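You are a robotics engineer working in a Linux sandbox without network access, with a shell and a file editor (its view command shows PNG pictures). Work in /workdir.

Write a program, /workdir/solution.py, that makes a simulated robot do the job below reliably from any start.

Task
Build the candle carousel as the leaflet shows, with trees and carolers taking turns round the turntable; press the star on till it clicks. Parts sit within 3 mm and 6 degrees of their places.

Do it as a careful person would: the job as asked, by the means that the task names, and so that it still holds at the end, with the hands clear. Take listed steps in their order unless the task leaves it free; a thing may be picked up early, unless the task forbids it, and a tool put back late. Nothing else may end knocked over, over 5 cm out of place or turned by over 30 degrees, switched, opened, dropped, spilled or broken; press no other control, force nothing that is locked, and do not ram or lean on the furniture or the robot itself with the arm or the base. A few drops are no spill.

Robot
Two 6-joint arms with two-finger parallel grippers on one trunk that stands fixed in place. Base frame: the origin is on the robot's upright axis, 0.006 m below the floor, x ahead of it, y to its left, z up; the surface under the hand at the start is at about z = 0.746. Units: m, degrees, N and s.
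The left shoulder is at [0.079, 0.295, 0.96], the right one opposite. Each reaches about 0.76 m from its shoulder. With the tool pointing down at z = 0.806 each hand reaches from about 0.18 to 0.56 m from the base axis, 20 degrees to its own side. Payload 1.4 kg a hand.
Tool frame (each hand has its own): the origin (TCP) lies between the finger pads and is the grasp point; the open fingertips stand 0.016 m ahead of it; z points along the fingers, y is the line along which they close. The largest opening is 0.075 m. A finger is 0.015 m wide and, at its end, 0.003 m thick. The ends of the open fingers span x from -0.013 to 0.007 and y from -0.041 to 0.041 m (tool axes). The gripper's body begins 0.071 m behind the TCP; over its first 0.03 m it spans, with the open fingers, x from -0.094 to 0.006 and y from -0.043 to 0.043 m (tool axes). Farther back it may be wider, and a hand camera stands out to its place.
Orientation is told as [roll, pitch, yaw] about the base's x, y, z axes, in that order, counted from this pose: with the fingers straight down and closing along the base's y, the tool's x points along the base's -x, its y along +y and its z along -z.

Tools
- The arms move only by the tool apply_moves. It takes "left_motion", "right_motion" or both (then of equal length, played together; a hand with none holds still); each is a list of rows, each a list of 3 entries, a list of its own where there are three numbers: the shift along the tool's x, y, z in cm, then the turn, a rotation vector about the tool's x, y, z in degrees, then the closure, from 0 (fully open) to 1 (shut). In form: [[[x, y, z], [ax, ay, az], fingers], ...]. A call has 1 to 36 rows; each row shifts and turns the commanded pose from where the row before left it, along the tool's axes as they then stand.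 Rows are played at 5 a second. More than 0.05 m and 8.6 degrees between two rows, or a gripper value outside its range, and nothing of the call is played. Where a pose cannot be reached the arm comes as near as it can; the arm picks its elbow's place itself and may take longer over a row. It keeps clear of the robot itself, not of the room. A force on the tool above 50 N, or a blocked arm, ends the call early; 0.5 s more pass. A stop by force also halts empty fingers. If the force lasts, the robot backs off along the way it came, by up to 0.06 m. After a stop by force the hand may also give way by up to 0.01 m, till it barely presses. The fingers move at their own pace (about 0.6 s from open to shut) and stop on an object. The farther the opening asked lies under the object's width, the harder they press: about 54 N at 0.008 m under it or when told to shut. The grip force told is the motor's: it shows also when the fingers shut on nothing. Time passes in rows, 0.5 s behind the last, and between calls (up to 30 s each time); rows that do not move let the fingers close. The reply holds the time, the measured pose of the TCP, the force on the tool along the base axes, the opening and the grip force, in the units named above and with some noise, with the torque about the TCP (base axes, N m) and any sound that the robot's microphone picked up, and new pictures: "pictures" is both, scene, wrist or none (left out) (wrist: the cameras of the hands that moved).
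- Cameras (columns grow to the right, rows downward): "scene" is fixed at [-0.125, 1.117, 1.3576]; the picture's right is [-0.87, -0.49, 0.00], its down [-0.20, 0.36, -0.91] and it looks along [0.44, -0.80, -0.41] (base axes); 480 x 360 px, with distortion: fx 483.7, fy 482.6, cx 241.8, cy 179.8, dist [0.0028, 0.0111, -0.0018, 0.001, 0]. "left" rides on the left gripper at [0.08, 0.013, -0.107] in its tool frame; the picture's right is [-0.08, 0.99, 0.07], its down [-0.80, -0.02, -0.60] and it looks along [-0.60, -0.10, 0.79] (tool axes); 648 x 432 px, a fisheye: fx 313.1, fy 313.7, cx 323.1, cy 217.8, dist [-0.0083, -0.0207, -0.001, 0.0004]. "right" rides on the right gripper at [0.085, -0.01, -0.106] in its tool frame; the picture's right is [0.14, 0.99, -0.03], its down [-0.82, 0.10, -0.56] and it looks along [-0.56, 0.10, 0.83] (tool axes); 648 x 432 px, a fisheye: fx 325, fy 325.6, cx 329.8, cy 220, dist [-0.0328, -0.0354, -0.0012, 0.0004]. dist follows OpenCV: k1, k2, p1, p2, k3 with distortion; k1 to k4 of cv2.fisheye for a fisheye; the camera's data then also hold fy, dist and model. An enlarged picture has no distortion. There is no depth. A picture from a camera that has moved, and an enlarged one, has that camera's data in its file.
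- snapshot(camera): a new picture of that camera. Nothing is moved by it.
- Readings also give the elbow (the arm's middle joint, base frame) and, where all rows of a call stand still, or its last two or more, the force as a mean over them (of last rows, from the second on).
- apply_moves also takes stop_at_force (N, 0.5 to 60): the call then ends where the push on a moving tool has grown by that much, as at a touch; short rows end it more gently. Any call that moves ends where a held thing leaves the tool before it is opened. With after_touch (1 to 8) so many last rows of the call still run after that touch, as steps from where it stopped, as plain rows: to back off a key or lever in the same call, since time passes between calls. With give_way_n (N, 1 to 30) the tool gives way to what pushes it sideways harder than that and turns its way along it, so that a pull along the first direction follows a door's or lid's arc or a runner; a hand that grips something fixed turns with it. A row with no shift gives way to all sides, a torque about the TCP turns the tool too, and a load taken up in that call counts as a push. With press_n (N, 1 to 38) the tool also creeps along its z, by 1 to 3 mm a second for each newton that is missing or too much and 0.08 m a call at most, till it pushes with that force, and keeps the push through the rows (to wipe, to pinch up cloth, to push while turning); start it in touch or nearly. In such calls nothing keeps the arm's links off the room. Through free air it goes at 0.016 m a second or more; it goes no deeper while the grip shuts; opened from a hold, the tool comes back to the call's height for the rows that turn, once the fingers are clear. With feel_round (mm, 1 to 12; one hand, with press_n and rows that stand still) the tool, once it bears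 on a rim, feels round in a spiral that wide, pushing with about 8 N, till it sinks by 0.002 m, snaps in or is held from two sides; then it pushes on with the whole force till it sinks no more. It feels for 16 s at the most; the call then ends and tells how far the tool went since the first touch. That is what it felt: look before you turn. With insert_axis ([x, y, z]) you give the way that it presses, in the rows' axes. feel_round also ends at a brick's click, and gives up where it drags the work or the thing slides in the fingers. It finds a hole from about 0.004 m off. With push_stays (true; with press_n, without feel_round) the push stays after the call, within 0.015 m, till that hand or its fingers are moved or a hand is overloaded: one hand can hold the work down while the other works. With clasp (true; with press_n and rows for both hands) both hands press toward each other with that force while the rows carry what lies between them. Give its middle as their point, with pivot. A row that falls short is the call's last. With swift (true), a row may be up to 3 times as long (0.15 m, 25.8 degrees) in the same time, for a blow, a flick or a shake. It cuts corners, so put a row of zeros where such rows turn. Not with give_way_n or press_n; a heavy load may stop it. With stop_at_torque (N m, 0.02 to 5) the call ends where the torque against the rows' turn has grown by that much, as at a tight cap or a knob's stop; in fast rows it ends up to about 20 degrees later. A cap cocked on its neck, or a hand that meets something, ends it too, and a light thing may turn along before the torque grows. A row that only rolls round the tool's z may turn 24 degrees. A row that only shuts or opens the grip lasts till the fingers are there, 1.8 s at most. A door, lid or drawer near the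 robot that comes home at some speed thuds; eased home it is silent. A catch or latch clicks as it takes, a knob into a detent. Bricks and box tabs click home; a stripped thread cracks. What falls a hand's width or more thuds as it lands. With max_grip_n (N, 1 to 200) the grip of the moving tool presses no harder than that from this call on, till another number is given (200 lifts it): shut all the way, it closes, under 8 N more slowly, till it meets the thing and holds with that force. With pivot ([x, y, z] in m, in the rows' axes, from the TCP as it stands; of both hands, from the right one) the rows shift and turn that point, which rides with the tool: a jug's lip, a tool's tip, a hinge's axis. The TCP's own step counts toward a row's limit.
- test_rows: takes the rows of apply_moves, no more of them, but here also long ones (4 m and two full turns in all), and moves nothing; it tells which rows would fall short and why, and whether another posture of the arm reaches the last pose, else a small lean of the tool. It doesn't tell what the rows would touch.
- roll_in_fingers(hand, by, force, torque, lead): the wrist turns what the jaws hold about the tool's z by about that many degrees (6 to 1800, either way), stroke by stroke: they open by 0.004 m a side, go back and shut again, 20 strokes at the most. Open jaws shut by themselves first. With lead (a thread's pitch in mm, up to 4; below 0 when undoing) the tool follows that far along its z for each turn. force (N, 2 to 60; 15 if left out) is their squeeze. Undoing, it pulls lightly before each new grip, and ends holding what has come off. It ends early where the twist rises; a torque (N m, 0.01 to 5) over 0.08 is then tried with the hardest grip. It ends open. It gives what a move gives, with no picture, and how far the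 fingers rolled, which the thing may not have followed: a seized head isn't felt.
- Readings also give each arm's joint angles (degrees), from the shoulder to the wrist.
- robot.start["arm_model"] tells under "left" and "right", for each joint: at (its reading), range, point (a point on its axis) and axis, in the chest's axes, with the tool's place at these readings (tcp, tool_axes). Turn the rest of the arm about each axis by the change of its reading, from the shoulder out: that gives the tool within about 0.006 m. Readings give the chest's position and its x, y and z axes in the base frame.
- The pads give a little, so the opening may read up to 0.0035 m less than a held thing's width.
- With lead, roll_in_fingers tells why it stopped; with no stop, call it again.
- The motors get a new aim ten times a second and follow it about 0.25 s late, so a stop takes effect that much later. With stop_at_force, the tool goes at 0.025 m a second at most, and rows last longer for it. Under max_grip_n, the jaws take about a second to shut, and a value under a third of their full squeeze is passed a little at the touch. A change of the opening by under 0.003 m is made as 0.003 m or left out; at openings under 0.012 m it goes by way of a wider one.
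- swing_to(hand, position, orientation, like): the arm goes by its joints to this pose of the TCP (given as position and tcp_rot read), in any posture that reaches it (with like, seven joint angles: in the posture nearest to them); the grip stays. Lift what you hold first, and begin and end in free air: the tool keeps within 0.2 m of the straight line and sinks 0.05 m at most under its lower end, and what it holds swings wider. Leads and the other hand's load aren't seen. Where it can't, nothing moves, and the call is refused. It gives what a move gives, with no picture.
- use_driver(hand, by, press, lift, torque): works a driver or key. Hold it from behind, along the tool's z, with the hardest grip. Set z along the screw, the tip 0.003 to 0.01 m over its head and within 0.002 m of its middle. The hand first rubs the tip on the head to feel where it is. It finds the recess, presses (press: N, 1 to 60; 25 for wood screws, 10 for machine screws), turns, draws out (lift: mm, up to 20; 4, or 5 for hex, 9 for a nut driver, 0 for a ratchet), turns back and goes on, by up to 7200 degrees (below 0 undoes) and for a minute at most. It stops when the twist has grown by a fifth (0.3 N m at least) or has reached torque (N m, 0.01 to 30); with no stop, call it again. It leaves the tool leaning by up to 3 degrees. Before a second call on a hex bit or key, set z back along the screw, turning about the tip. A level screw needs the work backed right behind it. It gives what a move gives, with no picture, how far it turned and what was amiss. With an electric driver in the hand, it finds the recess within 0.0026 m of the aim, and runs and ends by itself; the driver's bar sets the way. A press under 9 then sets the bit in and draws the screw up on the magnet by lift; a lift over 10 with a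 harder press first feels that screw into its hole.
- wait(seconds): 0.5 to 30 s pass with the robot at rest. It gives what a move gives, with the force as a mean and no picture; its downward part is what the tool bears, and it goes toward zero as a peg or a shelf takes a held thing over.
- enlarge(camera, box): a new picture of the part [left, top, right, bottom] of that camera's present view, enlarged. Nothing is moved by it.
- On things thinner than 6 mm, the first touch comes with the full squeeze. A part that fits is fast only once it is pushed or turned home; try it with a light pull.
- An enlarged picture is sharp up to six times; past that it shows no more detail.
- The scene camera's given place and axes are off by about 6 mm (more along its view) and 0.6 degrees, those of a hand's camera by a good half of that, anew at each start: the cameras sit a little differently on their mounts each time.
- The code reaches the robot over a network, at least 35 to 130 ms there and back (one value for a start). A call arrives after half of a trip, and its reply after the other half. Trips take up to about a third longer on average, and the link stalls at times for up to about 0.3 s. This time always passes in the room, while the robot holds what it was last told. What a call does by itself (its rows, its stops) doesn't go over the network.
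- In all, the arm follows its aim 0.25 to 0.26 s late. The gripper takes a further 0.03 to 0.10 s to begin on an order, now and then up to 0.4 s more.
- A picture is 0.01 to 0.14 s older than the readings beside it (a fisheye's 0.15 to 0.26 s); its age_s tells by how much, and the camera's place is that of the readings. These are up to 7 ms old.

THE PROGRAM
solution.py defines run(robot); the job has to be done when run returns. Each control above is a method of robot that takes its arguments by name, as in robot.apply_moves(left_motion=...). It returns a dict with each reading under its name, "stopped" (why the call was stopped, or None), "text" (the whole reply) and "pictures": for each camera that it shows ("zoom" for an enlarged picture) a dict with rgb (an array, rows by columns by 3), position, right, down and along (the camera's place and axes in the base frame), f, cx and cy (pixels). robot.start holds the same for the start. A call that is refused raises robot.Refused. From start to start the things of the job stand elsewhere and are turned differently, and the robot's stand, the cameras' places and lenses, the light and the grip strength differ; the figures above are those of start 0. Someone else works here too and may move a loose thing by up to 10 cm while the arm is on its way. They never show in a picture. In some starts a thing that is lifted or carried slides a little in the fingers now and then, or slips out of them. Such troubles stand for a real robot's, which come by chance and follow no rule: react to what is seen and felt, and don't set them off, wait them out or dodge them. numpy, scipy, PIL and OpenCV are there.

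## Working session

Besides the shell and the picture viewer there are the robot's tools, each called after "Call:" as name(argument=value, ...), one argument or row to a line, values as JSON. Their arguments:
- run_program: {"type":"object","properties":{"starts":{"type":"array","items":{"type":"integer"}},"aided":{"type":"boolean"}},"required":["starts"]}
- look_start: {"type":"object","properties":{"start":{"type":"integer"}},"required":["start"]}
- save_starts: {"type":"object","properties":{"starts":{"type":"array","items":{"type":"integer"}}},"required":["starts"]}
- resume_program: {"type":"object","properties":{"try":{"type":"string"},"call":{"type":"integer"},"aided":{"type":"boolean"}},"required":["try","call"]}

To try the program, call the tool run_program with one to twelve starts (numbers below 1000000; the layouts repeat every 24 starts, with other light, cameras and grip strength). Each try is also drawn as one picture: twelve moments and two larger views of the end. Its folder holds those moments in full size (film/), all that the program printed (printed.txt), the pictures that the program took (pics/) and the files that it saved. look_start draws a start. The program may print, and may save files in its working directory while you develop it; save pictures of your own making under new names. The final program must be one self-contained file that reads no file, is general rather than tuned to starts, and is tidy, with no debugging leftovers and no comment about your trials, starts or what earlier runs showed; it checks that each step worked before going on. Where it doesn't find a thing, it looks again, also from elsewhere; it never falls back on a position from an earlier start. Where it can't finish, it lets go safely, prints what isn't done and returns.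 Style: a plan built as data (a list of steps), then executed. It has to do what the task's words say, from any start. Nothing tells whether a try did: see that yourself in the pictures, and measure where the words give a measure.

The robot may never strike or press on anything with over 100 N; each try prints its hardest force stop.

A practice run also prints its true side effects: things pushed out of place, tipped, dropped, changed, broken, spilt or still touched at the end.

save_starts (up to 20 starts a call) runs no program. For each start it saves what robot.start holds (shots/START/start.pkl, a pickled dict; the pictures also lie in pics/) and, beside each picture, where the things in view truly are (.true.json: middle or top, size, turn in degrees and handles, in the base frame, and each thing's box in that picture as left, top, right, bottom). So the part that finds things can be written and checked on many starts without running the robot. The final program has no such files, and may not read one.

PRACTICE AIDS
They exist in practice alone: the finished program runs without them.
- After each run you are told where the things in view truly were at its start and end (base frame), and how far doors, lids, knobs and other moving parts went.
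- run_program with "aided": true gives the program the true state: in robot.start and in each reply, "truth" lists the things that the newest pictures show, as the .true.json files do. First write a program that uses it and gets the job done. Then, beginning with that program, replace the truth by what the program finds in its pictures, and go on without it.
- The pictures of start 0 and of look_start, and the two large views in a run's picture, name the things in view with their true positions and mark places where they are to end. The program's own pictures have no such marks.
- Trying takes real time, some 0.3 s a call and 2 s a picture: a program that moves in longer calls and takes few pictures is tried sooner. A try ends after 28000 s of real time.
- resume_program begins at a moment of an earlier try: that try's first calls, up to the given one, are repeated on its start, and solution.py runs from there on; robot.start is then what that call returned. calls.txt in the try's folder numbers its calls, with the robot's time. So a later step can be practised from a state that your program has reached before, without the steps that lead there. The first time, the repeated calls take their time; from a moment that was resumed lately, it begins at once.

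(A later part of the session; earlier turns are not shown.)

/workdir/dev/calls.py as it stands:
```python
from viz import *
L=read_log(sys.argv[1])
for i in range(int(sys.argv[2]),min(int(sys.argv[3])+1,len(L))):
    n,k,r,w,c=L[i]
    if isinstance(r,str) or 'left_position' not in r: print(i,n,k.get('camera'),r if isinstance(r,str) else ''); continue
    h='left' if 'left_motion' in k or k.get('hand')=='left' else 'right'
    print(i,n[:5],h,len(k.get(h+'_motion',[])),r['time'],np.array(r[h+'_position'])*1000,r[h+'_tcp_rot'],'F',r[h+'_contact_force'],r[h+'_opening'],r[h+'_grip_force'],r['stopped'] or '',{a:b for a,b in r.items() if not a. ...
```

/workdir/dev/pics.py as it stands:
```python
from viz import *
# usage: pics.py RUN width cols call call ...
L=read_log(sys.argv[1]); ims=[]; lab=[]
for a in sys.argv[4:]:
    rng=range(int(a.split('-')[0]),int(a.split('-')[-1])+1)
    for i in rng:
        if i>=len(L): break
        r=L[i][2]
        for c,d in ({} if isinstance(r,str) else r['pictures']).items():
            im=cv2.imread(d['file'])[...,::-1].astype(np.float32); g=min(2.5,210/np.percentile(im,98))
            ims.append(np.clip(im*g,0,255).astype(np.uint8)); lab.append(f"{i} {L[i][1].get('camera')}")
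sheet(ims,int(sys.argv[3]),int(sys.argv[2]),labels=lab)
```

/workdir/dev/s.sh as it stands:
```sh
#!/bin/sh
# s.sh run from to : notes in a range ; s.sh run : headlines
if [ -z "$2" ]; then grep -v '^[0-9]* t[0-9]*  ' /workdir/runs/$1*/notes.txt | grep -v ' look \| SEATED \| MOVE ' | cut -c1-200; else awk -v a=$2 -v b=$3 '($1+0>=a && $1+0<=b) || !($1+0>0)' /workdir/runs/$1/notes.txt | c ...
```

```bash
cd /workdir && cat src/j_handling.py
```

```text
# ---------------------------------------------------------------- handling the parts

HOVER = 22
AWKWARD = 6.0


@dataclass(eq=False)
class Seat:
    """Where a part belongs: at a place (mm) on another one.

    gates: the heights (mm) over it at which the part meets a hole or pin; period: the turn between the ways round
    that are right; lean: by how much the part may lean there.
    """
    kind: Kind
    on: Kind
    at: np.ndarray
    gates: tuple
    period: float = 0.0
    lean: float = 6 * DEG


@dataclass
class Move:
    """A way to take a part to a goal, with what it was planned for; grip is the tool's pose in the part's frame."""
    cost: float = np.inf
    arm: Arm = None
    part: Body = None
    grips: Grips = None
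    goal: np.ndarray = None
    rise: float = 0.0
    spacing: float = 0.0
    grip: np.ndarray = None


def cheapest(moves):
    return min(moves, key=lambda move: move.cost, default=Move())


def turned_like(frame, other, period):
    """The frame, spun by whole periods (by any angle if the period is 0) to be as like the other as it can."""
    spin = yaw_of(inverse(frame) @ other)
    return frame @ spun(spin - wrap(spin, period) if period else spin)


def levelling(part):
    """The spin that makes the y axis of a lying part level."""
    return spun(wrap(np.arctan2(part.world[2, 1], part.world[2, 0]), np.pi) * lies(part.world))


def play_of(part):
    """The leeway of a part in its seat."""
    shift, lean = {TURNTABLE: (0.4, 1), SPINDLE: (0.6, 0.5), FAN: (0.8, 2), CROSS: (0.7, 0.4)}.get(part.kind, (0.5, 1))
    spin = 0 if not part.kind.period else 0.7 if part.kind is CROSS else 4
    return leeway(part, shift * MM, np.array([lean, lean, spin]) * DEG)


class Builder(Bench):
    """Picks up parts and puts them in their seats."""

    def __init__(self, robot):
        super().__init__(robot)
        self.tried = []

    def bearer(self, seat):
        return next(thing for thing in self.built() if thing.kind is seat.on)

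    def pose_of(self, seat):
        return pose(self.bearer(seat).point(seat.at), self.base.world[:3, :3])

    def plan_move(self, arm, part, grips, goal, rise=35 * MM, spacing=360 * DEG, near=None):
        """The best way for an arm to take a part to a pose, or to one spun from it by a multiple of spacing."""
        space, alike, level = self.space(arm, [part], alone=True), spins_apart(spacing), levelling(part)
        there = grips.costs_at(space, goal @ level, rise)[:, alike]
        costs, tools = grips.costs + there.min(2), part.world @ level @ grips.tools
        costs = costs + grips.costs_at(space, part.world @ level, 40 * MM, np.isfinite(costs))
        for hand, tool in self.tried[:None if near is None else -1]:
            costs += 3 * (hand == arm.hand) * ramp(np.abs((tools - tool) * [1, 1, 1, 15]).max((-1, -2)), 0.7, 0)
        if near is not None:
            costs += 1.5 * np.minimum(np.abs((tools - near)[..., :3, :3]).max((-1, -2)), 0.6)
        style, spin = np.unravel_index(costs.argmin(), costs.shape)
        goal = goal @ spun(SPINS[alike[spin, there[style, spin].argmin()]] - SPINS[spin])
        return Move(costs[style, spin], arm, part, grips, goal, rise, spacing, level @ grips.tools[style, spin])

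    def approach(self, move):
        """Bring the open hand round a part, looking on the way; gives the move as it is then."""
        def room(depths):
            """How far the fingers stay from the other things and the robot, at these depths behind the grip."""
            balls, tools = finger_balls(round(opening / MM)), tool @ pose(np.outer(depths, -UP))
            others = Space(arm, 0, [thing for thing in self.things if thing is not part])
            return min(*others.gaps(place(tools, balls[:, :3]), balls[:, 3]),
                       *Space(arm, 0, [SHELF]).clearance(arm.solve(tools)[0], opening))

        arm, part = move.arm, move.part
        opening, stand_off = move.grips.width + FINGER_ROOM, move.grips.hold.stand_off
        self.tried.append((arm.hand, part.world @ move.grip))
        for _ in range(3):
            tool = part.world @ move.grip
            arm.asked_opening = np.clip(opening + 2 * room([stand_off]) - 12 * MM, opening, WIDEST)
            self.travel_with_priority(arm, arm.solve(np.array([tool @ pose(-stand_off * UP), tool]))[0])
            self.look_at(arm, part)
            move = self.plan_move(arm, part, move.grips, move.goal, move.rise, move.spacing, near=tool)
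            if move.cost == np.inf:
                raise Trouble(f"there is no room to grip the {part.kind.name}")
            change = twist_between(tool, part.world @ move.grip)
            if norm(change[:2]) < 18 * MM and norm(change[3:]) < 20 * DEG:
                break
        else:
            raise Trouble(f"no grip on the {part.kind.name} stays good")
        tool = part.world @ move.grip
        arm.asked_opening = opening + np.clip(room(np.arange(0, 50, 8) * MM) - 5 * MM, -3 * MM, 12 * MM)
        self.advance(move)
        return move

    def advance(self, move):
        """Take the hand straight to its grip. If the fingertips land early, a lying part is that much nearer."""
        arm, part, stand_off = move.arm, move.part, move.grips.hold.stand_off
        nearer = unit(place(arm.tool.world, arm.mount[:3, 3]) - part.middle)
        for depth, tolerance in ((0.65 * stand_off, 1.5 * MM), (14 * MM, 1.5 * MM), (0, MM)):
            station = part.world @ move.grip @ pose(-depth * UP)
            arm.glide(station)
            first = twist_between(arm.tool.world, station)  # dev
            if lies(part.world) and not depth:
                shift = np.clip(arm.tool.position[2] - station[2, 3] - 1.5 * MM, 0, 8 * MM) * nearer
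                part.world, station = shifted(part.world, shift), shifted(station, shift)
                if norm(shift) > 2 * MM:
                    arm.glide(station @ pose(-14 * MM * UP))
                    arm.glide(station)
            arm.home_in(station, tolerance=tolerance, tries=2)
            note(" approach", first / UNITS, twist_between(arm.tool.world, station) / UNITS, "open", arm.opening / MM)
            if arm.miss(station, (0, 0, 0)) > 5 * MM:
                arm.glide(part.world @ move.grip @ pose(-stand_off * UP))
                raise Trouble(f"the hand did not get to the {part.kind.name}")

    def close_on(self, move):
        """Grip the part; if it is lying, the fingertips rest lightly on the top under it meanwhile."""
        arm, part, hold, width = move.arm, move.part, move.grips.hold, move.grips.width
        was = arm.tool.world  # dev
        arm.set_fingers(max(width - 12 * MM, 0), TOUCH * lies(part.world))
        note(" closed", arm.opening / MM, "of", width / MM, twist_between(was, arm.tool.world) / UNITS, arm.force)
        if not -7.5 * MM < arm.opening - width < 5 * MM or arm.opening < 1.5 * MM:
            self.let_go(arm, width)
            raise Trouble(f"the fingers missed the {part.kind.name}")
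        part.ride_on(arm.tool)
        core = part.local @ pose(hold.heights[0] * MM * self.scale * UP) @ pitched(90 * DEG * hold.endwise)
        arm.held, axis = part, core[:3, 2]
        held_at = place(core, UP * (axis @ -core[:3, 3]))
        squared = pose(held_at * [1, 0, 1], turn_onto(axis, unit(axis * [1, 0, 1])))
        part.local = arm.grasp = squared @ pose(-held_at) @ part.local

    def let_go(self, arm, width, stand_off=Hold.stand_off):
        """Open the fingers a little and draw them back."""
        if arm.held:
            arm.held.ride_on(None)
            arm.held = None
        arm.set_fingers(width + FINGER_ROOM)
        arm.glide(arm.tool.world @ pose(-stand_off * UP), 0.08)

    def tool_for(self, arm, goal):
        return goal @ inverse(arm.held.local)

    def pick_up(self, move):
        move = self.approach(move)
        self.close_on(move)
        move.arm.glide(shifted(move.arm.tool.world, 42 * MM * UP), 0.07)
        return move

    def watch(self, worker, poses):
        """Have the other hand's camera look from aside at the held part's coming poses; tells whether it can."""
        def rate(outlook, _):
            way, own = outlook.camera.position - middle, place(tools[0], worker.mount[:3, 3]) - middle
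            crossing = abs(np.cross(unit(way * [1, 1, 0]), unit(own * [1, 1, 0]))[2])
            seen = np.split(outlook.shows(np.concatenate(groups), blockers), np.cumsum([len(g) for g in groups[:-1]]))
            foot, whole, base = (each.mean() for each in seen)
            sight = 4 * (foot + whole) * (0.4 + 0.6 * crossing) + 3 * base
            return sight - 4 * norm(way) - 2 * abs(unit(way)[2] - 0.55)

        part, tools = worker.held, self.tool_for(worker, poses)
        middle = (2 * poses[:, :3, 3].mean(0) + self.base.position) / 3 + 15 * MM * UP
        groups = [place(poses, ring_of(5, 0.009)).reshape(-1, 3), place(poses, part.skeleton()[:16]).reshape(-1, 3),
                  self.base.point(np.r_[SOCKETS, CUPS, octagon(100)] + 33 * UP)]
        postures = worker.solve(np.r_[tools, tools[-1:] @ pose(-Hold.stand_off * UP)])[0]
        blockers = [thing for thing in self.things if thing.kind in KIT and thing is not part]
        blockers.append(worker.bulk(postures[0]))
        with suppress(NoWay):
            self.take_view(self.other(worker), middle, (0.21, 0.27, 0.34, 0.42), rate, worker.sweep(postures))
            return True
        return False

    def sight_build(self, arms, focus):
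        """Pictures from these hands of the build round some points; the hands' places are learnt from them."""
        for seat, part in self.seated.items():
            ideal = turned_like(self.pose_of(seat), part.world, 0)
            part.world = nudged(part.world, 0.3 * twist_between(part.world, ideal) * (part.kind is not STAR))
        built, pictures = self.built(), []
        marks = np.concatenate([place(thing.world, thing.skeleton()) for thing in built])
        for arm in arms:
            seen = marks[arm.outlook(arm.tool).shows(marks, [self.other(arm).bulk()])]
            if len(seen) > 8:
                nearest = seen[np.argsort(norm(seen - focus.mean(0)))[:max(70, len(marks) // 2)]]
                pictures.append(self.picture(arm, np.r_[focus, nearest]))
        before = [arm.tool.world for arm in self.arms]  # dev
        loose = {picture.camera.parent: leeway(picture.camera.parent, 3 * MM, 0.7 * DEG) for picture in pictures}
        loose.update({thing: play_of(thing) for thing in built[1:]})
        fit = Fit(pictures, built, loose, self.things)
        for picture in pictures:
            fit.seek(picture, built, 14 * MM)
        fit.settle(4 * MM, 3 * MM, 2 * MM, 1.2 * MM, 0.8 * MM)
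        note("  build", len(pictures), fit.support(*built), [twist_between(b, a.tool.world) / UNITS for a, b in zip(self.arms, before)])
        if pictures and fit.support(*built) < 0.35:
            fit.undo()
            raise Trouble("the base is not where it was")
        for arm in arms:
            arm.trust_tool()
        return fit

    def sight_load(self, arm):
        """See how the held part sits in the fingers and over the build."""
        part, trials = arm.held, []
        wobble, axis = (3 * DEG, heading(0.0)) if part.kind is STAR else (0.7 * DEG, UP)
        pictures = self.sight_build([arm, self.other(arm)], part.hull()).pictures
        if not any(picture.camera.parent is arm.tool for picture in pictures):
            fit = Fit(pictures, [part], {arm.tool: leeway(arm.tool, 4 * MM, 0.5 * DEG)}, self.things)
            for picture in pictures:
                fit.seek(picture, [part], 12 * MM).settle(4 * MM, 3 * MM, 2 * MM, MM)
            arm.trust_tool()
            pictures.insert(0, self.picture(arm, part.hull()))
        was = part.local  # dev
        slips = itertools.product((0, -8, 8, -17, 17, -28, 28), (0, -8, 8, -16, 16) if part.kind.period else (0,))
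        pivot = part.kind.holds[0].heights[0] * MM * UP
        for (swing, spin), reach in [((0, 0), 6 * MM)] + [(slip, 16 * MM) for slip in sorted(slips, key=norm)[:25]]:
            part.local = pitched(swing * DEG) @ arm.grasp @ pose(pivot, turn(spin * DEG * axis)) @ pose(-pivot)
            twists = leeway(part, (reach / 3, 0.6 * MM, reach / 3), (wobble, 4.4 * reach, wobble),
                            arm.tool.position, arm.tool.world[:3, :3])
            if part.kind.period:
                twists = np.c_[twists, leeway(part, 0, (0, 0, 4 * DEG))]
            fit = Fit(pictures, [part], {part: twists}, self.things)
            for picture in pictures:
                fit.seek(picture, [part], reach)
            fit.settle(4 * MM, 3 * MM, 2 * MM, 1.4 * MM, MM, 0.7 * MM)
            doubt = 0.04 * bool(trials) + 0.3 * max(lean_of(inverse(arm.grasp) @ part.local) - 4 * DEG, 0)
            trials.append((fit.support(part) - doubt, part.local))
            if trials[-1][0] > 0.42 + 0.4 * part.kind.contrast:
                break
        support, part.local = max(trials, key=lambda trial: trial[0])
        note("  load", [t[0] for t in trials], twist_between(was, part.local) / UNITS)
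        if support < 0.65 * part.kind.contrast:
            part.local = arm.grasp
            raise Trouble(f"the {part.kind.name} is not seen in the fingers")
        if norm(place(part.local, part.corners) - place(arm.grasp, part.corners)).max() > 5 * MM:
            arm.grasp = part.local

    def key_points(self, part):
        """Points of a held part, in the tool's frame, that have to be in the right place."""
        radius = {CROSS: 50, BASE: 40, STAR: 0}.get(part.kind, 12 * bool(part.kind.period))
        return place(part.local, np.r_[ring_of(4, radius), [30 * UP]] * MM)

    def bring(self, arm, goal, tolerance=MM, tries=3, speed=0.05):
        """Take the held part straight to a pose."""
        if arm.solve(self.tool_for(arm, goal))[1] < -0.05:
            raise NoWay(f"the {arm.held.kind.name} sits too far askew in the fingers")
        arm.glide(self.tool_for(arm, goal), speed)
        first = twist_between(arm.held.world, goal)  # dev
        arm.home_in(self.tool_for(arm, goal), self.key_points(arm.held), tolerance, tries)
        note(" bring", first / UNITS, twist_between(arm.held.world, goal) / UNITS, arm.force)

    def line_up(self, arm, goal):
        """Bring the held part to the pose that goal() gives, and look till it is seen there."""
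        for _ in range(4):
            self.bring(arm, goal())
            self.sight_load(arm)
            note(" lined up", twist_between(arm.held.world, goal()) / UNITS)
            if arm.miss(self.tool_for(arm, goal()), self.key_points(arm.held)) < 1.6 * MM:
                return

    def pass_gate(self, arm, over, gate, stop):
        """Lower the held part through a hole's mouth to the height stop, circling more widely at each try."""
        for radius in (0, 1.5 * MM, 2.5 * MM, 2.5 * MM, 3.5 * MM):
            self.line_up(arm, lambda: over(gate + 5))
            heights = np.r_[np.linspace(gate + 2, gate - 3, 13 if radius else 2), np.linspace(gate - 5, stop, 4)]
< truncated lines 282-297 >
...(height):
            return pose(self.pose_of(seat)[:3, 3] + height * MM * self.scale * UP, move.goal[:3, :3])

        arm = move.arm
        poses = np.array([over(seat.gates[0] + HOVER), over(seat.gates[-1])])
        watched = self.watch(arm, poses)
        self.sight_build([self.other(arm)] * watched, poses[:, :3, 3])
        if self.travel_with_priority(arm, arm.solve(self.tool_for(arm, poses))[0]) or not watched:
            self.watch(arm, poses)
        self.sight_load(arm)
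        for gate in seat.gates:
            self.pass_gate(arm, over, gate, -2 if gate == seat.gates[-1] else gate - 14)
        self.let_go(arm, move.grips.width)

    def is_seen_seated(self, seat, part):
        """Whether the hands' cameras show a part in its seat; a fit far from it has to be clearly better to count."""
        pictures, trials = self.sight_build(self.arms, part.hull()).pictures, []
        angles = np.array([3, 3, 4 * bool(part.kind.period)]) * DEG
        for shift, sought in ((0.4 * MM, []), (3 * MM, pictures)):
            fit = Fit(pictures, [part], {part: leeway(part, shift, angles)}, self.things)
            for picture in sought:
                fit.seek(picture, [part], 9 * MM)
            fit.settle(3 * MM, 2 * MM, 1.4 * MM, MM, 0.7 * MM)
            trials.append((fit.support(part) - 0.06 * bool(trials), part.world))
            fit.undo()
        support, seen = max(trials, key=lambda trial: trial[0])
        off = twist_between(turned_like(self.pose_of(seat), seen, seat.period), seen)
        note("SEATED", part.kind.name, off / UNITS, [t[0] for t in trials], "at", self.base.own(seen[:3, 3]) / MM)
        in_place = norm(off[:2]) < 3 * MM and off[2] < 3.5 * MM and norm(off[3:5]) < seat.lean
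        if in_place and support > 0.65 * part.kind.contrast:
            part.world = seen
            return True
        return False

    def check_seated(self, seat, part):
        """See that a part that has been let go is in its seat; in doubt, look from elsewhere too."""
        part.ride_on(None)
        self.seated.pop(seat, None)
        views = [arm.outlook(arm.tool) for arm in self.arms]
        while not self.is_seen_seated(seat, part):
            if len(views) > 3:
                raise Trouble(f"the {part.kind.name} does not sit in its place")
            note("SECOND LOOK")
            self.look_closer(part, views)
        part.ride_on(self.bearer(seat))
        self.seated[seat] = part

    def move_to_seat(self, parts, seat):
        moves = []
        for arm, part, (rank, hold) in itertools.product(self.arms, parts, enumerate(seat.kind.holds)):
            if not hold.endwise:
                grips, rise = grips_for(seat.kind, hold, self.scale), (seat.gates[0] + HOVER) * MM
                move = self.plan_move(arm, part, grips, self.pose_of(seat), rise, seat.period)
                moves.append(replace(move, cost=move.cost + 1.5 * rank))
        return cheapest(moves)

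    def next_move(self, seats):
        """The seat to fill next and the move that fills it: strays on the base go first, far seats, and easy moves."""
        parts = [part for part in self.loose() if any(part.kind is seat.kind for seat in seats)]
        if not parts:
            raise Trouble(f"the {seats[0].kind.name} was not found")
        parts = [part for part in parts if norm((part.middle - self.base.position)[:2]) < 0.11] or parts
        seats, options = [seat for seat in seats if any(part.kind is seat.kind for part in parts)], []
        for seat in sorted(seats, key=lambda each: -norm(self.pose_of(each)[:3, 3] - SHOULDER["left"])):
            options.append((seat, self.move_to_seat([part for part in parts if part.kind is seat.kind], seat)))
            if options[-1][1].cost < AWKWARD:
                break
        return min(options, key=lambda option: option[1].cost)

    def fill(self, *seats):
        """Put a part in each of these seats."""
        for _ in range(3 * len(seats) + 1):
            empty = [seat for seat in seats if seat not in self.seated]
            if not empty:
                return
            seat, move = self.next_move(empty)
            checkpoint(self)
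            detour = self.plan_detour(move.part, seat) if move.cost > AWKWARD else Move()
            if detour.cost < move.cost:
                note("STAGE", seat.kind.name, detour.arm.hand, detour.cost, "for", move.cost, "hold", detour.grips.hold.heights)
                detour = self.pick_up(detour)
                self.put_down(detour.arm, detour.goal @ detour.grip @ detour.part.local, detour.grips.width)
                continue
            if move.cost == np.inf:
                break
            note("MOVE", seat.kind.name, seat.at, move.arm.hand, move.cost, "tilt", np.arccos(-move.grip[2, 2]) / DEG, move.grips.hold.heights)
            move = self.pick_up(move)
            self.insert(move, seat)
            move.part.world = turned_like(self.pose_of(seat), move.part.world, 0)
            self.check_seated(seat, move.part)
            self.tried = []
        raise Trouble(f"no hand can take the {seat.kind.name} to its place")

    def handy_place(self):
        """The free place for the base that is best for both hands to work at."""
        spots = place(self.base.world, np.c_[tuple(grid(np.arange(-17, 1) * 0.01, np.arange(-12, 13) * 0.005, [0]))])
        left, right = (norm((spots - SHOULDER[hand])[:, :2]) for hand in HANDS)
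        costs = np.maximum(np.minimum(left, right), 0.43) + 0.5 * np.maximum(left, 0.47)
        parts = np.concatenate([place(thing.world, thing.skeleton()) for thing in self.things[1:]])
        for points, weight in ((self.boards, 0.001), (parts, 0.03)):
            points = np.c_[points[:, :2], np.full(len(points), self.table + 5 * MM)]
            for k, shift in enumerate(spots - self.base.position):
                gaps = self.base.solids[0].distance(self.base.own(points - shift))
                costs[k] += weight * (ramp(gaps, 22 * MM, 0) ** 2).sum()
        shifts = spots - self.base.position
        return shifts[np.argmin(costs + 0.1 * norm(shifts) + 0.02 * (norm(shifts) > MM))]

    def set_out_base(self):
        """Lift the base by its bearing to where both hands reach all of it."""
        shift = np.zeros(3) if self.seated else self.handy_place()
        note("BASE", self.base.position * 1000, shift / MM)
        if norm(shift) < MM:
            return
        checkpoint(self)
        goal, grips = shifted(self.base.world, shift), grips_for(BASE, BASE.holds[0], self.scale)
        move = cheapest(self.plan_move(arm, self.base, grips, goal) for arm in self.arms)
        if move.cost == np.inf:
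            raise Trouble("no hand can take the base")
        arm = move.arm
        note("MOVE base", arm.hand, move.cost, "tilt", np.arccos(-move.grip[2, 2]) / DEG)
        move = self.approach(move)
        start = self.base.world
        self.close_on(move)
        arm.bear(BASE_WEIGHT * UP, self.base.position)
        self.bring(arm, shifted(start, 12 * MM * UP), 3 * MM, 1, 0.03)
        self.bring(arm, shifted(goal, 12 * MM * UP), tries=0)
        self.bring(arm, shifted(goal, -3 * MM * UP), tries=0, speed=0.02)
        self.let_go(arm, grips.width)
        self.find_base_again()
        note("BASE at", twist_between(goal, self.base.world) / UNITS)

    def inspect(self):
        """See from two sides whether the parts are still in their seats, and forget those that are not."""
        middle = np.mean([thing.middle for thing in self.built()], 0)
        for arm in self.arms:
            with suppress(NoWay):
                self.view_from_elsewhere(arm, middle, [])
        fit = self.sight_build(self.arms, np.concatenate([thing.hull() for thing in self.built()]))
        note("INSPECT", [(part.kind.name, fit.support(part), fit.misses(part)) for part in self.seated.values()])
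        gone = [part for part in self.seated.values() if fit.misses(part)]
        for seat, part in list(self.seated.items()):
            if part in gone or part.parent in gone:
                gone.append(self.seated.pop(seat))
                part.ride_on(None)
        return not gone

    def empty_hands(self):
        for arm in self.arms:
            if arm.held and arm.opening > arm.asked_opening + 2 * MM:
                self.set_down(arm)
            elif arm.held:
                arm.held.ride_on(None)
                arm.held.world = shifted(arm.held.world, (self.table - arm.held.hull()[:, 2].min()) * UP)
                arm.held = None
        for arm in self.arms * 2:
            with suppress(NoWay):
                self.stand_by(arm)

    def locate_base(self):
        """Find the base; when it has been found before, see also what is still on it."""
        if not self.calibrated:
            return self.get_bearings()
        self.keep_out[1:] = [Body(None, ROUND_THE_BASE, local=self.base.world)]
        self.find_base_again()
        if self.seated:
            self.inspect()

    def free_spots(self, radius):
        """Places on the bare table or on the rack's board with so much room round them."""
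        spots = self.spots(0.03)
        spots = spots[(np.abs(place(inverse(self.zone), spots)[:, :2] + (0.06, 0)) < (0.15, 0.49)).all(1)]
        spots = spots[cdist(spots, self.boards).min(1) > radius]
        for rack in (thing for thing in self.things if thing.kind is RACK):
            spots = np.r_[spots, rack.point(np.c_[tuple(grid((-60, -30), (-70, -35, 0), (6,)))])]
        others = Space(None, 0, [thing for thing in self.things if thing.parent is None] + [SHELF])
        gaps = others.gaps(spots[:, None] + np.r_[ring_of(12, radius), ring_of(6, radius / 2)] + 11 * MM * UP, 0.0)
        return spots[gaps > 9 * MM]

    def resting(self, part, spot, rotation):
        lowest = (part.corners * part.scale @ rotation.swapaxes(-1, -2))[..., 2].min(-1, keepdims=True)
        return pose(spot - lowest * UP - rotation @ part.own(part.middle) * part.scale * [1, 1, 0], rotation)

    def put_down(self, arm, goal, width):
        """Leave the held part at a pose on a level top."""
        tools = self.tool_for(arm, np.array([shifted(goal, 35 * MM * UP), goal]))
        self.travel_with_priority(arm, arm.solve(tools)[0])
        self.bring(arm, shifted(goal, 8 * MM * UP), 2 * MM, 2)
        self.bring(arm, shifted(goal, -7 * MM * UP), 3 * MM, 0, 0.025)
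        self.let_go(arm, width)

    def set_down(self, arm):
        """Leave the held part wherever there is room: standing, else lying, else as the hand can bring it down."""
        part = arm.held
        if part is self.base:
            return self.let_go(arm, arm.opening)
        facing, sizes = spun(-np.arctan2(-part.local[1, 0], part.local[1, 1])), np.ptp(part.corners, axis=0)
        shares = (0, 1, 0.85, 0.7, 0.5, 0.3)[int(part.kind is SPINDLE):] if part.kind.fallen else (0,)
        attitudes = [pitched(np.unique([share, -share]) * part.kind.fallen) @ facing for share in shares]
        attitudes.append(hand_pose((0, 0, 0), 0.0, np.radians([-25, 0, 25])) @ part.local)
        for leans, margin in itertools.product(attitudes, (0.03, 0.005)):
            spots = self.free_spots(margin + (sizes.max() / 2 if len(leans) > 1 else sizes[:2].max() / 2 + 0.02))
            goals = self.resting(part, spots[:, None], (spun(SPINS)[:, None] @ leans).reshape(-1, 4, 4)[:, :3, :3])
            joints, room = arm.solve(self.tool_for(arm, goals))
            goals, joints = goals[room > 0.15], joints[room > 0.15]
            if len(goals):
                gaps = self.space(arm, alone=True).clearance(joints, arm.opening + FINGER_ROOM, 10 * MM, top=self.table)
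                costs = travel_time(joints, arm.joints) - 0.3 * gaps / MM
                for goal in goals[gaps > 0][np.argsort(costs[gaps > 0])[:24:8]]:
                    with suppress(NoWay):
                        return self.put_down(arm, goal, arm.opening)
        raise Trouble(f"there is no place to leave the {part.kind.name}")

    def plan_detour(self, part, seat):
        """A move that lays a part down anew, where it is easier to take to its seat; its cost is that of both moves."""
        spots = self.free_spots(0.015 + np.ptp(part.corners, axis=0).max() / 2)
        spots = spots[peaks(spots, -norm(spots[:, :2] - (0.36, 0.15)), 0.07, 6)]
        index, seconds = self.things.index(part), []
        for spot, frame in itertools.product(spots, spun(SPINS[::2]) @ part.world):
            there = Body(part.kind, part.solids, self.scale, self.resting(part, spot, frame[:3, :3]))
            self.things[index] = there
            seconds.append(self.move_to_seat([there], seat))
        self.things[index], best = part, Move()
        for rank, second in enumerate(sorted(seconds, key=lambda move: move.cost)):
            for arm, hold in itertools.product(self.arms, part.kind.holds):
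                if second.cost + (2 if rank < 12 else 20) < best.cost:
                    first = self.plan_move(arm, part, grips_for(part.kind, hold, self.scale), second.part.world)
                    best = cheapest([best, replace(first, cost=first.cost + hold.endwise + second.cost)])
        return best

    def are_filled(self, *seats):
        return all(seat in self.seated for seat in seats)

    def has_clicked(self, seat):
        return seat in self.seated and any(word in arm.heard for arm in self.arms for word in ("click", "snap"))

    def press_star(self, seat):
        """Pinch the star from above, with the wrist over it, and push it straight down till it clicks."""
        if self.has_clicked(seat):
            return
        star, grips = self.seated[seat], Grips(STAR, PINCH, self.scale, range(-54, 35, 4))
        grips.costs += 600 * (place(grips.tools, WRIST[None])[..., 0, :2] ** 2).sum(-1)
        move = cheapest(self.plan_move(arm, star, grips, star.world) for arm in self.arms)
        if move.cost == np.inf:
            raise Trouble("no hand can press the star")
        arm = move.arm
        checkpoint(self)
        note("PRESS", arm.hand, move.cost, "lever", norm(place(move.grip, WRIST)[:2]) / MM)
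        move = self.approach(move)
        arm.set_fingers(0)
        note(" pinched", arm.opening / MM, arm.joints / DEG)
        rest = arm.tool.world
        for force in range(6, 39, 3):
            if arm.opening > 2 * MM and not self.has_clicked(seat):
                arm.bear(-force * UP, star.middle)
                arm.play([arm.motors_for(arm.solve(rest)[0])] * 3)
                note(" press", force, arm.force, twist_between(rest, arm.tool.world) / UNITS, arm.heard)
        arm.bear(0 * UP, star.middle)
        arm.play([arm.motors_for(arm.solve(shifted(rest, -2 * MM * UP))[0])] * 3)
        self.let_go(arm, grips.width + FINGER_ROOM, PINCH.stand_off)
        if not self.has_clicked(seat):
            self.check_seated(seat, star)

    def approve(self):
        if not self.inspect():
            raise Trouble("a part has left its seat")
```

```bash
cd /workdir && cat src/h_planning.py src/k_plan.py
```

```text
# ---------------------------------------------------------------- room to move

SPINS = np.arange(0, 360, 15) * DEG
WIDE_BERTH = 0.04
TRAVEL_GAP = 0.027
JOINT_PACE = np.array([1.6, 1.4, 1.1, 1.1, 1.2, 1.3])


class NoWay(Trouble):
    """An arm cannot get there."""


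def travel_time(a, b):
    return norm((a - b) * JOINT_PACE)


def berth(body):
    """The extra distance to keep from a part that stands tall and loose."""
    tippy = body.kind in (PILLAR, SPINDLE, CANDLE) and body.parent is None and not lies(body.world)
    return 5 * MM * tippy


class Space:
    """What an arm has to keep clear of."""

    def __init__(self, arm, floor, bodies):
        self.arm, self.floor = arm, floor
        self.bodies = [(body, berth(body), *body.bounds(berth(body))) for body in bodies]

    def gaps(self, centres, radii, limit=WIDE_BERTH):
        """The least distance, up to limit, of each set of balls from the bodies."""
        x, y, z = points = np.ascontiguousarray(centres.reshape(-1, 3).T)
        radii = np.broadcast_to(radii, centres.shape[:-1]).ravel()
        free = np.minimum(radii + limit, z - self.floor)
        for body, extra, low, high in self.bodies:
            near = np.flatnonzero((z - free < high[2]) & (y + free > low[1]) & (y - free < high[1]))
            near = near[(x[near] + free[near] > low[0]) & (x[near] - free[near] < high[0])]
            if len(near):
                distances = body.distance(points[:, near].T, free[near] + extra)
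                free[near] = np.minimum(free[near], distances - extra * ramp(distances - radii[near], -2 * MM, 8 * MM))
        return (free - radii).reshape(centres.shape[:-1]).min(-1)

    def clearance(self, joints, opening, limit=WIDE_BERTH, load=None, top=0.0):
        """The arm's least gap in each posture, with the points of a load in the tool's frame.

        The fingertips may touch a level top at the given height. The robot keeps off its own shelf by the motors'
        angles, so there has to be room by those too.
        """
        centres, radii = self.arm.balls(joints, opening, load=load)
        tips = np.flatnonzero(finger_balls(0)[:, 2] > 0)
        centres[:, tips, 2] = np.maximum(centres[:, tips, 2], top + 11 * MM)
        gaps = np.minimum(self.gaps(centres, radii, limit), self.arm.own_gap(joints))
        near = Space(None, 0, [SHELF]).gaps(centres[:, ::3], radii[::3], 0.07) < 0.06
        if near.any():
            as_read = self.arm.balls(self.arm.motors_for(joints[near]), opening)
            gaps[near] = np.minimum(gaps[near], Space(None, 0, [SHELF]).gaps(*as_read) - 3 * MM)
        return gaps

    def waypoints(self, ends):
        """Postures that lead up, back or aside from the two ends, and some that lie over the way between them."""
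        random = np.random.default_rng(0)
        shares = np.clip(random.uniform(-0.5, 1.5, (200, 1)) + random.normal(0, 0.25, (200, 6)), 0, 1)
        lift, bend = random.uniform(0, 0.7, 200), random.uniform(-1.2, 0.6, 200)
        nodes = ends[0] + shares * (ends[1] - ends[0])
        nodes[:, 1:4] += lift[:, None] * np.c_[-np.ones(200), -bend, 1 + bend]
        up, back = (np.outer(a[1:], UP) for a in grid((0, 0.035, 0.07, 0.11, 0.16, 0.22), (0, 0.05, 0.1)))
        aside = np.concatenate([ring_of(6, 0.05, 7 * height) + height * UP for height in (0.03, 0.1, 0.17)])
        nodes = np.r_[nodes, (ends + random.normal(0, 0.15, (30, 1, 6))).reshape(-1, 6)]
        for tool in tool_pose(self.arm.hand, ends):
            nodes = np.r_[nodes, self.arm.solve(np.r_[pose(up) @ tool @ pose(-back), shifted(tool, aside)])[0]]
        return nodes[self.arm.solve(tool_pose(self.arm.hand, nodes))[1] > 0]

    def route(self, goal, opening, load=None):
        """Stations on a clear way from where the arm is to the goal, and for each whether the way to it is narrow."""
        ends = np.array([self.arm.joints, goal])
        end_gaps = self.clearance(ends, opening, TRAVEL_GAP, load)

        def narrowness(path):
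            """From 0 where there is all the room that is wished to 1 where there is just enough."""
            away = travel_time(path[:, None], ends)
            wished = np.minimum((end_gaps - 2 * MM + 0.04 * away).min(1), TRAVEL_GAP - MM)
            least = np.clip((end_gaps - 3.5 * MM + 0.004 * away).min(1), 4 * MM, 9 * MM)
            return ramp(self.clearance(path, opening, TRAVEL_GAP, load), wished, np.minimum(least, wished - 1.5 * MM))

        if end_gaps[1] < 0 or self.arm.solve(tool_pose(self.arm.hand, goal))[1] < 0:
            raise NoWay(f"there is no room for the {self.arm.hand} arm")
        nodes = self.waypoints(ends)
        nodes = np.r_[ends, nodes[narrowness(nodes) < 0.6]]
        costs, checked = travel_time(nodes[:, None], nodes) + 0.3 + narrowness(nodes), {}
        for _ in range(2000):
            before = dijkstra(costs, indices=0, return_predecessors=True)[1]
            stations = [1]
            while stations[0] > 0:
                stations.insert(0, before[stations[0]])
            if stations[0] < 0:
                break
            legs = list(zip(stations, stations[1:]))
            for a, b in sorted(set(legs) - set(checked)):
                path = np.linspace(nodes[a], nodes[b], int(40 * travel_time(nodes[a], nodes[b])) + 4)
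                worst = checked[a, b] = narrowness(path).max()
                if worst > 0:
                    costs += 0.5 * worst * np.outer(*(np.exp(-travel_time(nodes, nodes[k]) / 0.2) for k in (a, b)))
                    costs[a, b] += 4 * worst if worst < 1 else np.inf
                    break
            else:
                return nodes[stations[1:]], np.array([checked[leg] > 0.1 for leg in legs])
        raise NoWay(f"the {self.arm.hand} arm has no clear way")

    def viewpoints(self, target, distances, enough):
        """Clear postures in which the camera has the target beside the fingers or, to get enough, farther off."""
        for around in ([0 * UP], np.r_[[0 * UP], ring_of(5, 0.06), ring_of(6, 0.13)]):
            index, yaw, tilt, distance = grid(range(len(around)), SPINS, np.arange(-30, 71, 10) * DEG, distances)
            tools = hand_pose((target + around)[index], yaw, tilt)
            tools = tools @ pose(-place(self.arm.mount, np.outer(distance, unit([0, -0.3, 1]))))
            joints, room = self.arm.solve(tools)
            joints = np.random.default_rng(0).permutation(joints[room > 0.06])[:2000]
            joints = joints[self.clearance(joints, WIDEST) > 0.03] if len(joints) else joints
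            if len(joints) >= enough:
                break
        return joints[:500]


# ---------------------------------------------------------------- grips

FINGER_ROOM = 11 * MM
USUAL_EYE, USUAL_GAZE = np.array([0.082, 0, -0.107]), unit([-0.58, 0, 0.81])


class Grips:
    """The grips of a hold: for each style and each spin of the hand, the tool's pose in the part's frame."""

    def __init__(self, kind, hold, scale, tilts=range(-176, 181, 8)):
        sways = np.array([0, -8, 8, -16, 16] if hold.endwise else [0]) * DEG
        heights = np.array(hold.heights) * MM * scale
        height, reach, tilt, sway = grid(heights, (5 * MM, 11.5 * MM), np.radians(tilts), sways)
        hands = hand_pose((0, 0, 0), 0.0, tilt) @ pose(rotation=turn(np.outer(sway, (1, 0, 0))))
        hands = hands @ pose(np.outer(reach, -UP) + (MM, 0, 0))
        self.hold, self.width, self.body = hold, hold.width * MM * scale, Body(None, kind.solids, scale)
        cores = pose(np.outer(height, UP)) @ pitched(90 * DEG * hold.endwise)
        self.tools = cores[:, None] @ spun(SPINS) @ hands[:, None]
        balls = np.r_[finger_balls(round(self.width / MM) + 6), HAND_BALLS + (0, 0, 0, 5 * MM)]
        own_gaps = Space(None, -1, [self.body]).gaps(place(self.tools, balls[:, :3]), balls[:, 3])
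        misfits = np.where(own_gaps > MM, 0, np.inf)
        if hold.facings:
            askew = np.abs(wrap(SPINS - hold.facings[0] * DEG, np.pi))
            misfits = np.where(np.isin(np.rint(SPINS / DEG) % 180, hold.facings), 2 * askew, np.inf)
        styles = 0.2 * (height != height[0]) + 60 * reach + np.minimum(0.4 * tilt ** 2, 1) + 3 * np.abs(sway)
        eyes, gazes = place(self.tools[:, 0], USUAL_EYE[None])[:, 0], self.tools[:, 0, :3, :3] @ USUAL_GAZE
        foot_unseen = ramp((unit(-eyes) * gazes).sum(1), np.cos(30 * DEG), np.cos(42 * DEG))
        seen_end_on = ramp(norm(unit(eyes - cores[:, :3, 3])[:, :2]), 0.6, 0.3) * (kind in (PILLAR, CANDLE))
        self.costs = (styles + 3 * foot_unseen + 0.7 * seen_end_on)[:, None] + misfits

    def costs_at(self, space, frame, lift, allowed=True):
        """What it costs to come to each grip of the part at a pose, and to lift it from there."""
        tools, top = frame @ self.tools, place(frame, self.body.hull())[:, 2].min() * lies(frame)
        tips = [(x, side * (self.width + FINGER_ROOM) / 2, 16 * MM) for x in (-5 * MM, 6 * MM) for side in (-1, 1)]
        depths = np.maximum(top - place(tools, tips)[..., 2].min(-1), 0)
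        height = place(frame, self.hold.heights[0] * MM * UP)[2] - top
        skews = np.maximum(self.width * np.abs(tools[..., 2, 1]) + 3 * MM - height, 0)
        allowed = allowed & (depths < 4 * MM) & np.isfinite(self.costs) & (tools[..., 2, 2] < 0.3)
        tools, costs = tools[allowed], np.full(allowed.shape, np.inf)
        stations = [tools @ pose(-UP * share * self.hold.stand_off) for share in (0, 1, 0.2, 0.45, 0.7)]
        stations += [shifted(tools, share * lift * UP) for share in (0, 0.4, 1)]
        joints, room = space.arm.solve(np.array(stations))
        gaps, openings = np.where(room.min(0) > 0.03, 15 * MM, 0), self.width + np.repeat([FINGER_ROOM, 0], [5, 3])
        for posture, opening, spare in zip(joints, openings, np.array([0, 6, 0, 1, 3, 0, 0, 2]) * MM):
            still = gaps > 0
            if still.any():
                clear = space.clearance(posture[still], opening, 15 * MM + spare, top=top)
                gaps[still] = np.minimum(gaps[still], clear - spare)
        strain = 0.08 / np.maximum(room.min(0), 0.01) + 0.3 * joints[0, :, 4] ** 2 + 0.05 * joints[0, :, 5] ** 2
        costs[allowed] = np.where(gaps > 0, (5 * MM / (gaps + MM)) ** 2 + strain, np.inf)
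        return costs + (0.3 * depths + skews) / MM


grips_for = lru_cache(None)(Grips)


def spins_apart(spacing):
    """For each spin, the spins that differ from it by a multiple of spacing; 0 stands for any."""
    step = max(1, round(spacing / SPINS[1]))
    return (np.arange(len(SPINS))[:, None] + np.arange(0, len(SPINS), step)) % len(SPINS)


# ---------------------------------------------------------------- the plan

@dataclass
class Step:
    """A step of the job. Its action leaves out whatever is done already, so the plan can be gone through again.

    Both the action and the check, which tells whether the step's result stands, take the builder and the seats.
    """
    name: str
    action: Callable
    seats: Sequence = ()
    check: Callable = Builder.are_filled


TOP = Seat(STAR, FAN, 33 * UP, (7.8,), 45 * DEG, lean=15 * DEG)
PLAN = [
    Step("free the hands", Builder.empty_hands),
    Step("find the base", Builder.locate_base),
    Step("find the parts", Builder.take_stock),
    Step("set out the base", Builder.set_out_base),
    Step("set the turntable in the bearing", Builder.fill, [Seat(TURNTABLE, BASE, 18.6 * UP, (11.7,), 90 * DEG)]),
    Step("put carolers and trees on the pegs in turns", Builder.fill,
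         [Seat(kind, TURNTABLE, peg + 18 * UP, (8,)) for kind, peg in zip((CAROLER, TREE) * 2, PEGS)]),
    Step("stand the pillars in the sockets", Builder.fill,
         [Seat(PILLAR, BASE, at + 18.2 * UP, (13.2,)) for at in SOCKETS]),
    Step("lay the cross on the pillars", Builder.fill, [Seat(CROSS, BASE, 132.8 * UP, (13.2,), 90 * DEG)]),
    Step("lower the spindle through the cross", Builder.fill, [Seat(SPINDLE, BASE, 36.9 * UP, (119.6, 23.7))]),
    Step("stand the candles in the cups", Builder.fill, [Seat(CANDLE, BASE, at + 18.8 * UP, (12.7,)) for at in CUPS]),
    Step("put the fan on the spindle", Builder.fill, [Seat(FAN, SPINDLE, 140 * UP, (15.8,), 45 * DEG)]),
    Step("put the star on the fan", Builder.fill, [TOP]),
    Step("press the star on till it clicks", Builder.press_star, [TOP], Builder.has_clicked),
    Step("look the carousel over", Builder.approve),
    Step("take the hands clear", Builder.empty_hands),
]
FRUITLESS_ROUNDS = 6


def carry_out(builder, steps):
    """Do the steps in their order till one fails; tells whether all of them worked."""
    for step in steps:
        try:
            step.action(builder, *step.seats)
            if not step.check(builder, *step.seats):
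                raise Trouble("it did not work")
        except Exception as mishap:
            print(f"Could not {step.name}: {mishap}.")
            note("TROUBLE", step.name, ":", mishap, "" if isinstance(mishap, Trouble) else "CRASH " + traceback.format_exc()[-900:])
            checkpoint(builder)
            return False
    return True


def run(robot):
    builder, fruitless, most_seated = Builder(robot), 0, 0
    builder = RESUMED or builder  # dev
    while fruitless < FRUITLESS_ROUNDS:
        if carry_out(builder, PLAN):
            print("The carousel is built.")
            return
        fruitless = 0 if len(builder.seated) > most_seated else fruitless + 1
        most_seated = max(most_seated, len(builder.seated))
    carry_out(builder, PLAN[-1:])
    undone = [step.name for step in PLAN if not step.check(builder, *step.seats)]
    print(f"Not done: {'; '.join(undone) or 'the last look at the carousel'}.")
```

```bash
cd /workdir && sh dev/s.sh 030_start95 495 550 300
```

```text
497 t819   build 2 0.70 ([-0.4 0.4 0.1 -0.1 -0.0 0.0] [-0.4 0.4 -0.4 0.1 -0.0 0.0])
497 t819   load (0.67) [-0.0 0.0 -0.1 -0.1 -0.1 0.0]
497 t819  home 0.00 [-0.7 -1.7 0.5 -0.4 -0.0 -0.1]
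501 t824   build 2 0.71 ([0.0 -0.2 -0.1 0.0 -0.0 -0.0] [-1.6 -0.0 1.9 0.0 -0.2 0.1])
501 t824 SEATED fan [0.8 1.1 -0.4 -0.6 0.2 0.2] (0.70 0.64) at [1.5 0.7 176.4]
501 t824 STAGE star left 12.85 for inf hold (21.60)
503 t842   near [0.8 -0.6 1.1 -0.0 -0.1 -0.0] ()
504 t842   close star [0.7 -0.2 0.7 0.1 -3.2 1.4] (0.93)
505 t844  approach [-0.7 -0.2 -1.1 -0.1 0.3 -0.0] [-0.7 -0.2 -1.1 -0.1 0.3 -0.0] open 47.60
506 t846  approach [0.4 0.8 0.8 0.2 0.1 -0.0] [0.4 0.8 0.8 0.2 0.1 -0.0] open 47.60
507 t848  approach [0.3 0.4 -1.7 -0.2 0.1 -0.1] [0.3 0.5 -1.5 -0.2 0.1 -0.1] open 47.50
508 t849  closed 27.50 of 39.97 [-0.0 -0.0 0.3 0.3 0.1 0.1] [-0.9 0.0 1.6]
510 t852 TROUBLE put the star on the fan : the fingers missed the star 
524 t874   build 2 0.72 ([1.8 1.7 -0.9 0.1 -0.3 -0.3] [-0.4 0.7 2.4 0.1 -0.4 -0.2])
524 t874 INSPECT ((turntable 0.68 False) (caroler 0.68 False) (tree 0.47 False) (tree 0.56 False) (caroler 0.60 False) (pillar 0.68 False) (pillar 0.75 False) (pillar 0.58 False) (pillar 0.74 False) (cross 0.64 False) (spindle 0.60 False) (candle 0.78 False) (candle 0.73 False) (candle 0.71 False) (
545 t918 stock 10 ((star 0.99)) ()
548 t926   close star [-2.6 -1.8 -4.9 8.4 3.6 2.4] (0.79)
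548 t926  scrutiny star [200.3 331.2 738.6] 88.21 merit 1.08 0.79 spare 0.45
548 t926 BASE [397.2 27.3 734.0] [0.0 0.0 0.0]
548 t926 TROUBLE put the star on the fan : no hand can take the star to its place 
```

```bash
cd /workdir/dev && python calls.py 030_start95 501 512 | cut -c1-200; python pics.py 030_start95 520 3 503-510 545-548; ls /workdir/*/030_start95 2>/dev/null | head; ls /workdir
```

```text
501 enlarge right 
502 apply left 15 842.0 [238.8 344.4 829.9] [-2.4, -4.3, -75.6] F [1.5, -0.2, 0.1] 0.0746 0.0  
503 snapshot left 
504 enlarge left 
505 apply left 6 844.4 [231.5 350.6 806.1] [1.5, -11.3, -76.3] F [0.0, -0.3, -0.8] 0.0476 0.1  
506 apply left 6 846.2 [230.1 341.6 771.2] [1.3, -11.8, -76.4] F [0.3, 0.8, 0.6] 0.0476 0.0  
507 apply left 4 847.7 [230.  338.6 760.5] [1.4, -11.4, -76.3] F [-1.0, 0.0, 6.1] 0.0475 0.0  
508 apply left 3 849.1 [230.  338.5 760.8] [1.4, -11.1, -76.2] F [-0.9, 0.0, 1.6] 0.0275 0.6  
509 apply left 3 850.5 [227.5 338.1 761.4] [0.8, -11.0, -76.0] F [-0.2, -0.6, 1.9] 0.0505 0.0  
510 apply left 7 852.5 [230.  355.4 833.3] [1.2, -10.6, -76.1] F [-1.2, -0.3, -0.8] 0.0505 0.1  
511 apply left 8 854.8 [ 354.5  287.9 1012.9] [3.4, -24.2, -38.4] F [-0.8, 0.0, -0.4] 0.0505 0.1  
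512 apply left 3 856.2 [ 354.4  287.7 1013. ] [3.4, -24.2, -38.4] F [-0.2, 0.5, -0.8] 0.0745 0.0  
calls.txt
ck_106.pkl
ck_131.pkl
ck_155.pkl
ck_181.pkl
ck_207.pkl
ck_231.pkl
ck_254.pkl
ck_278.pkl
ck_303.pkl
dev
frozen
pics
runs
shots
solution.py
src
start0
```

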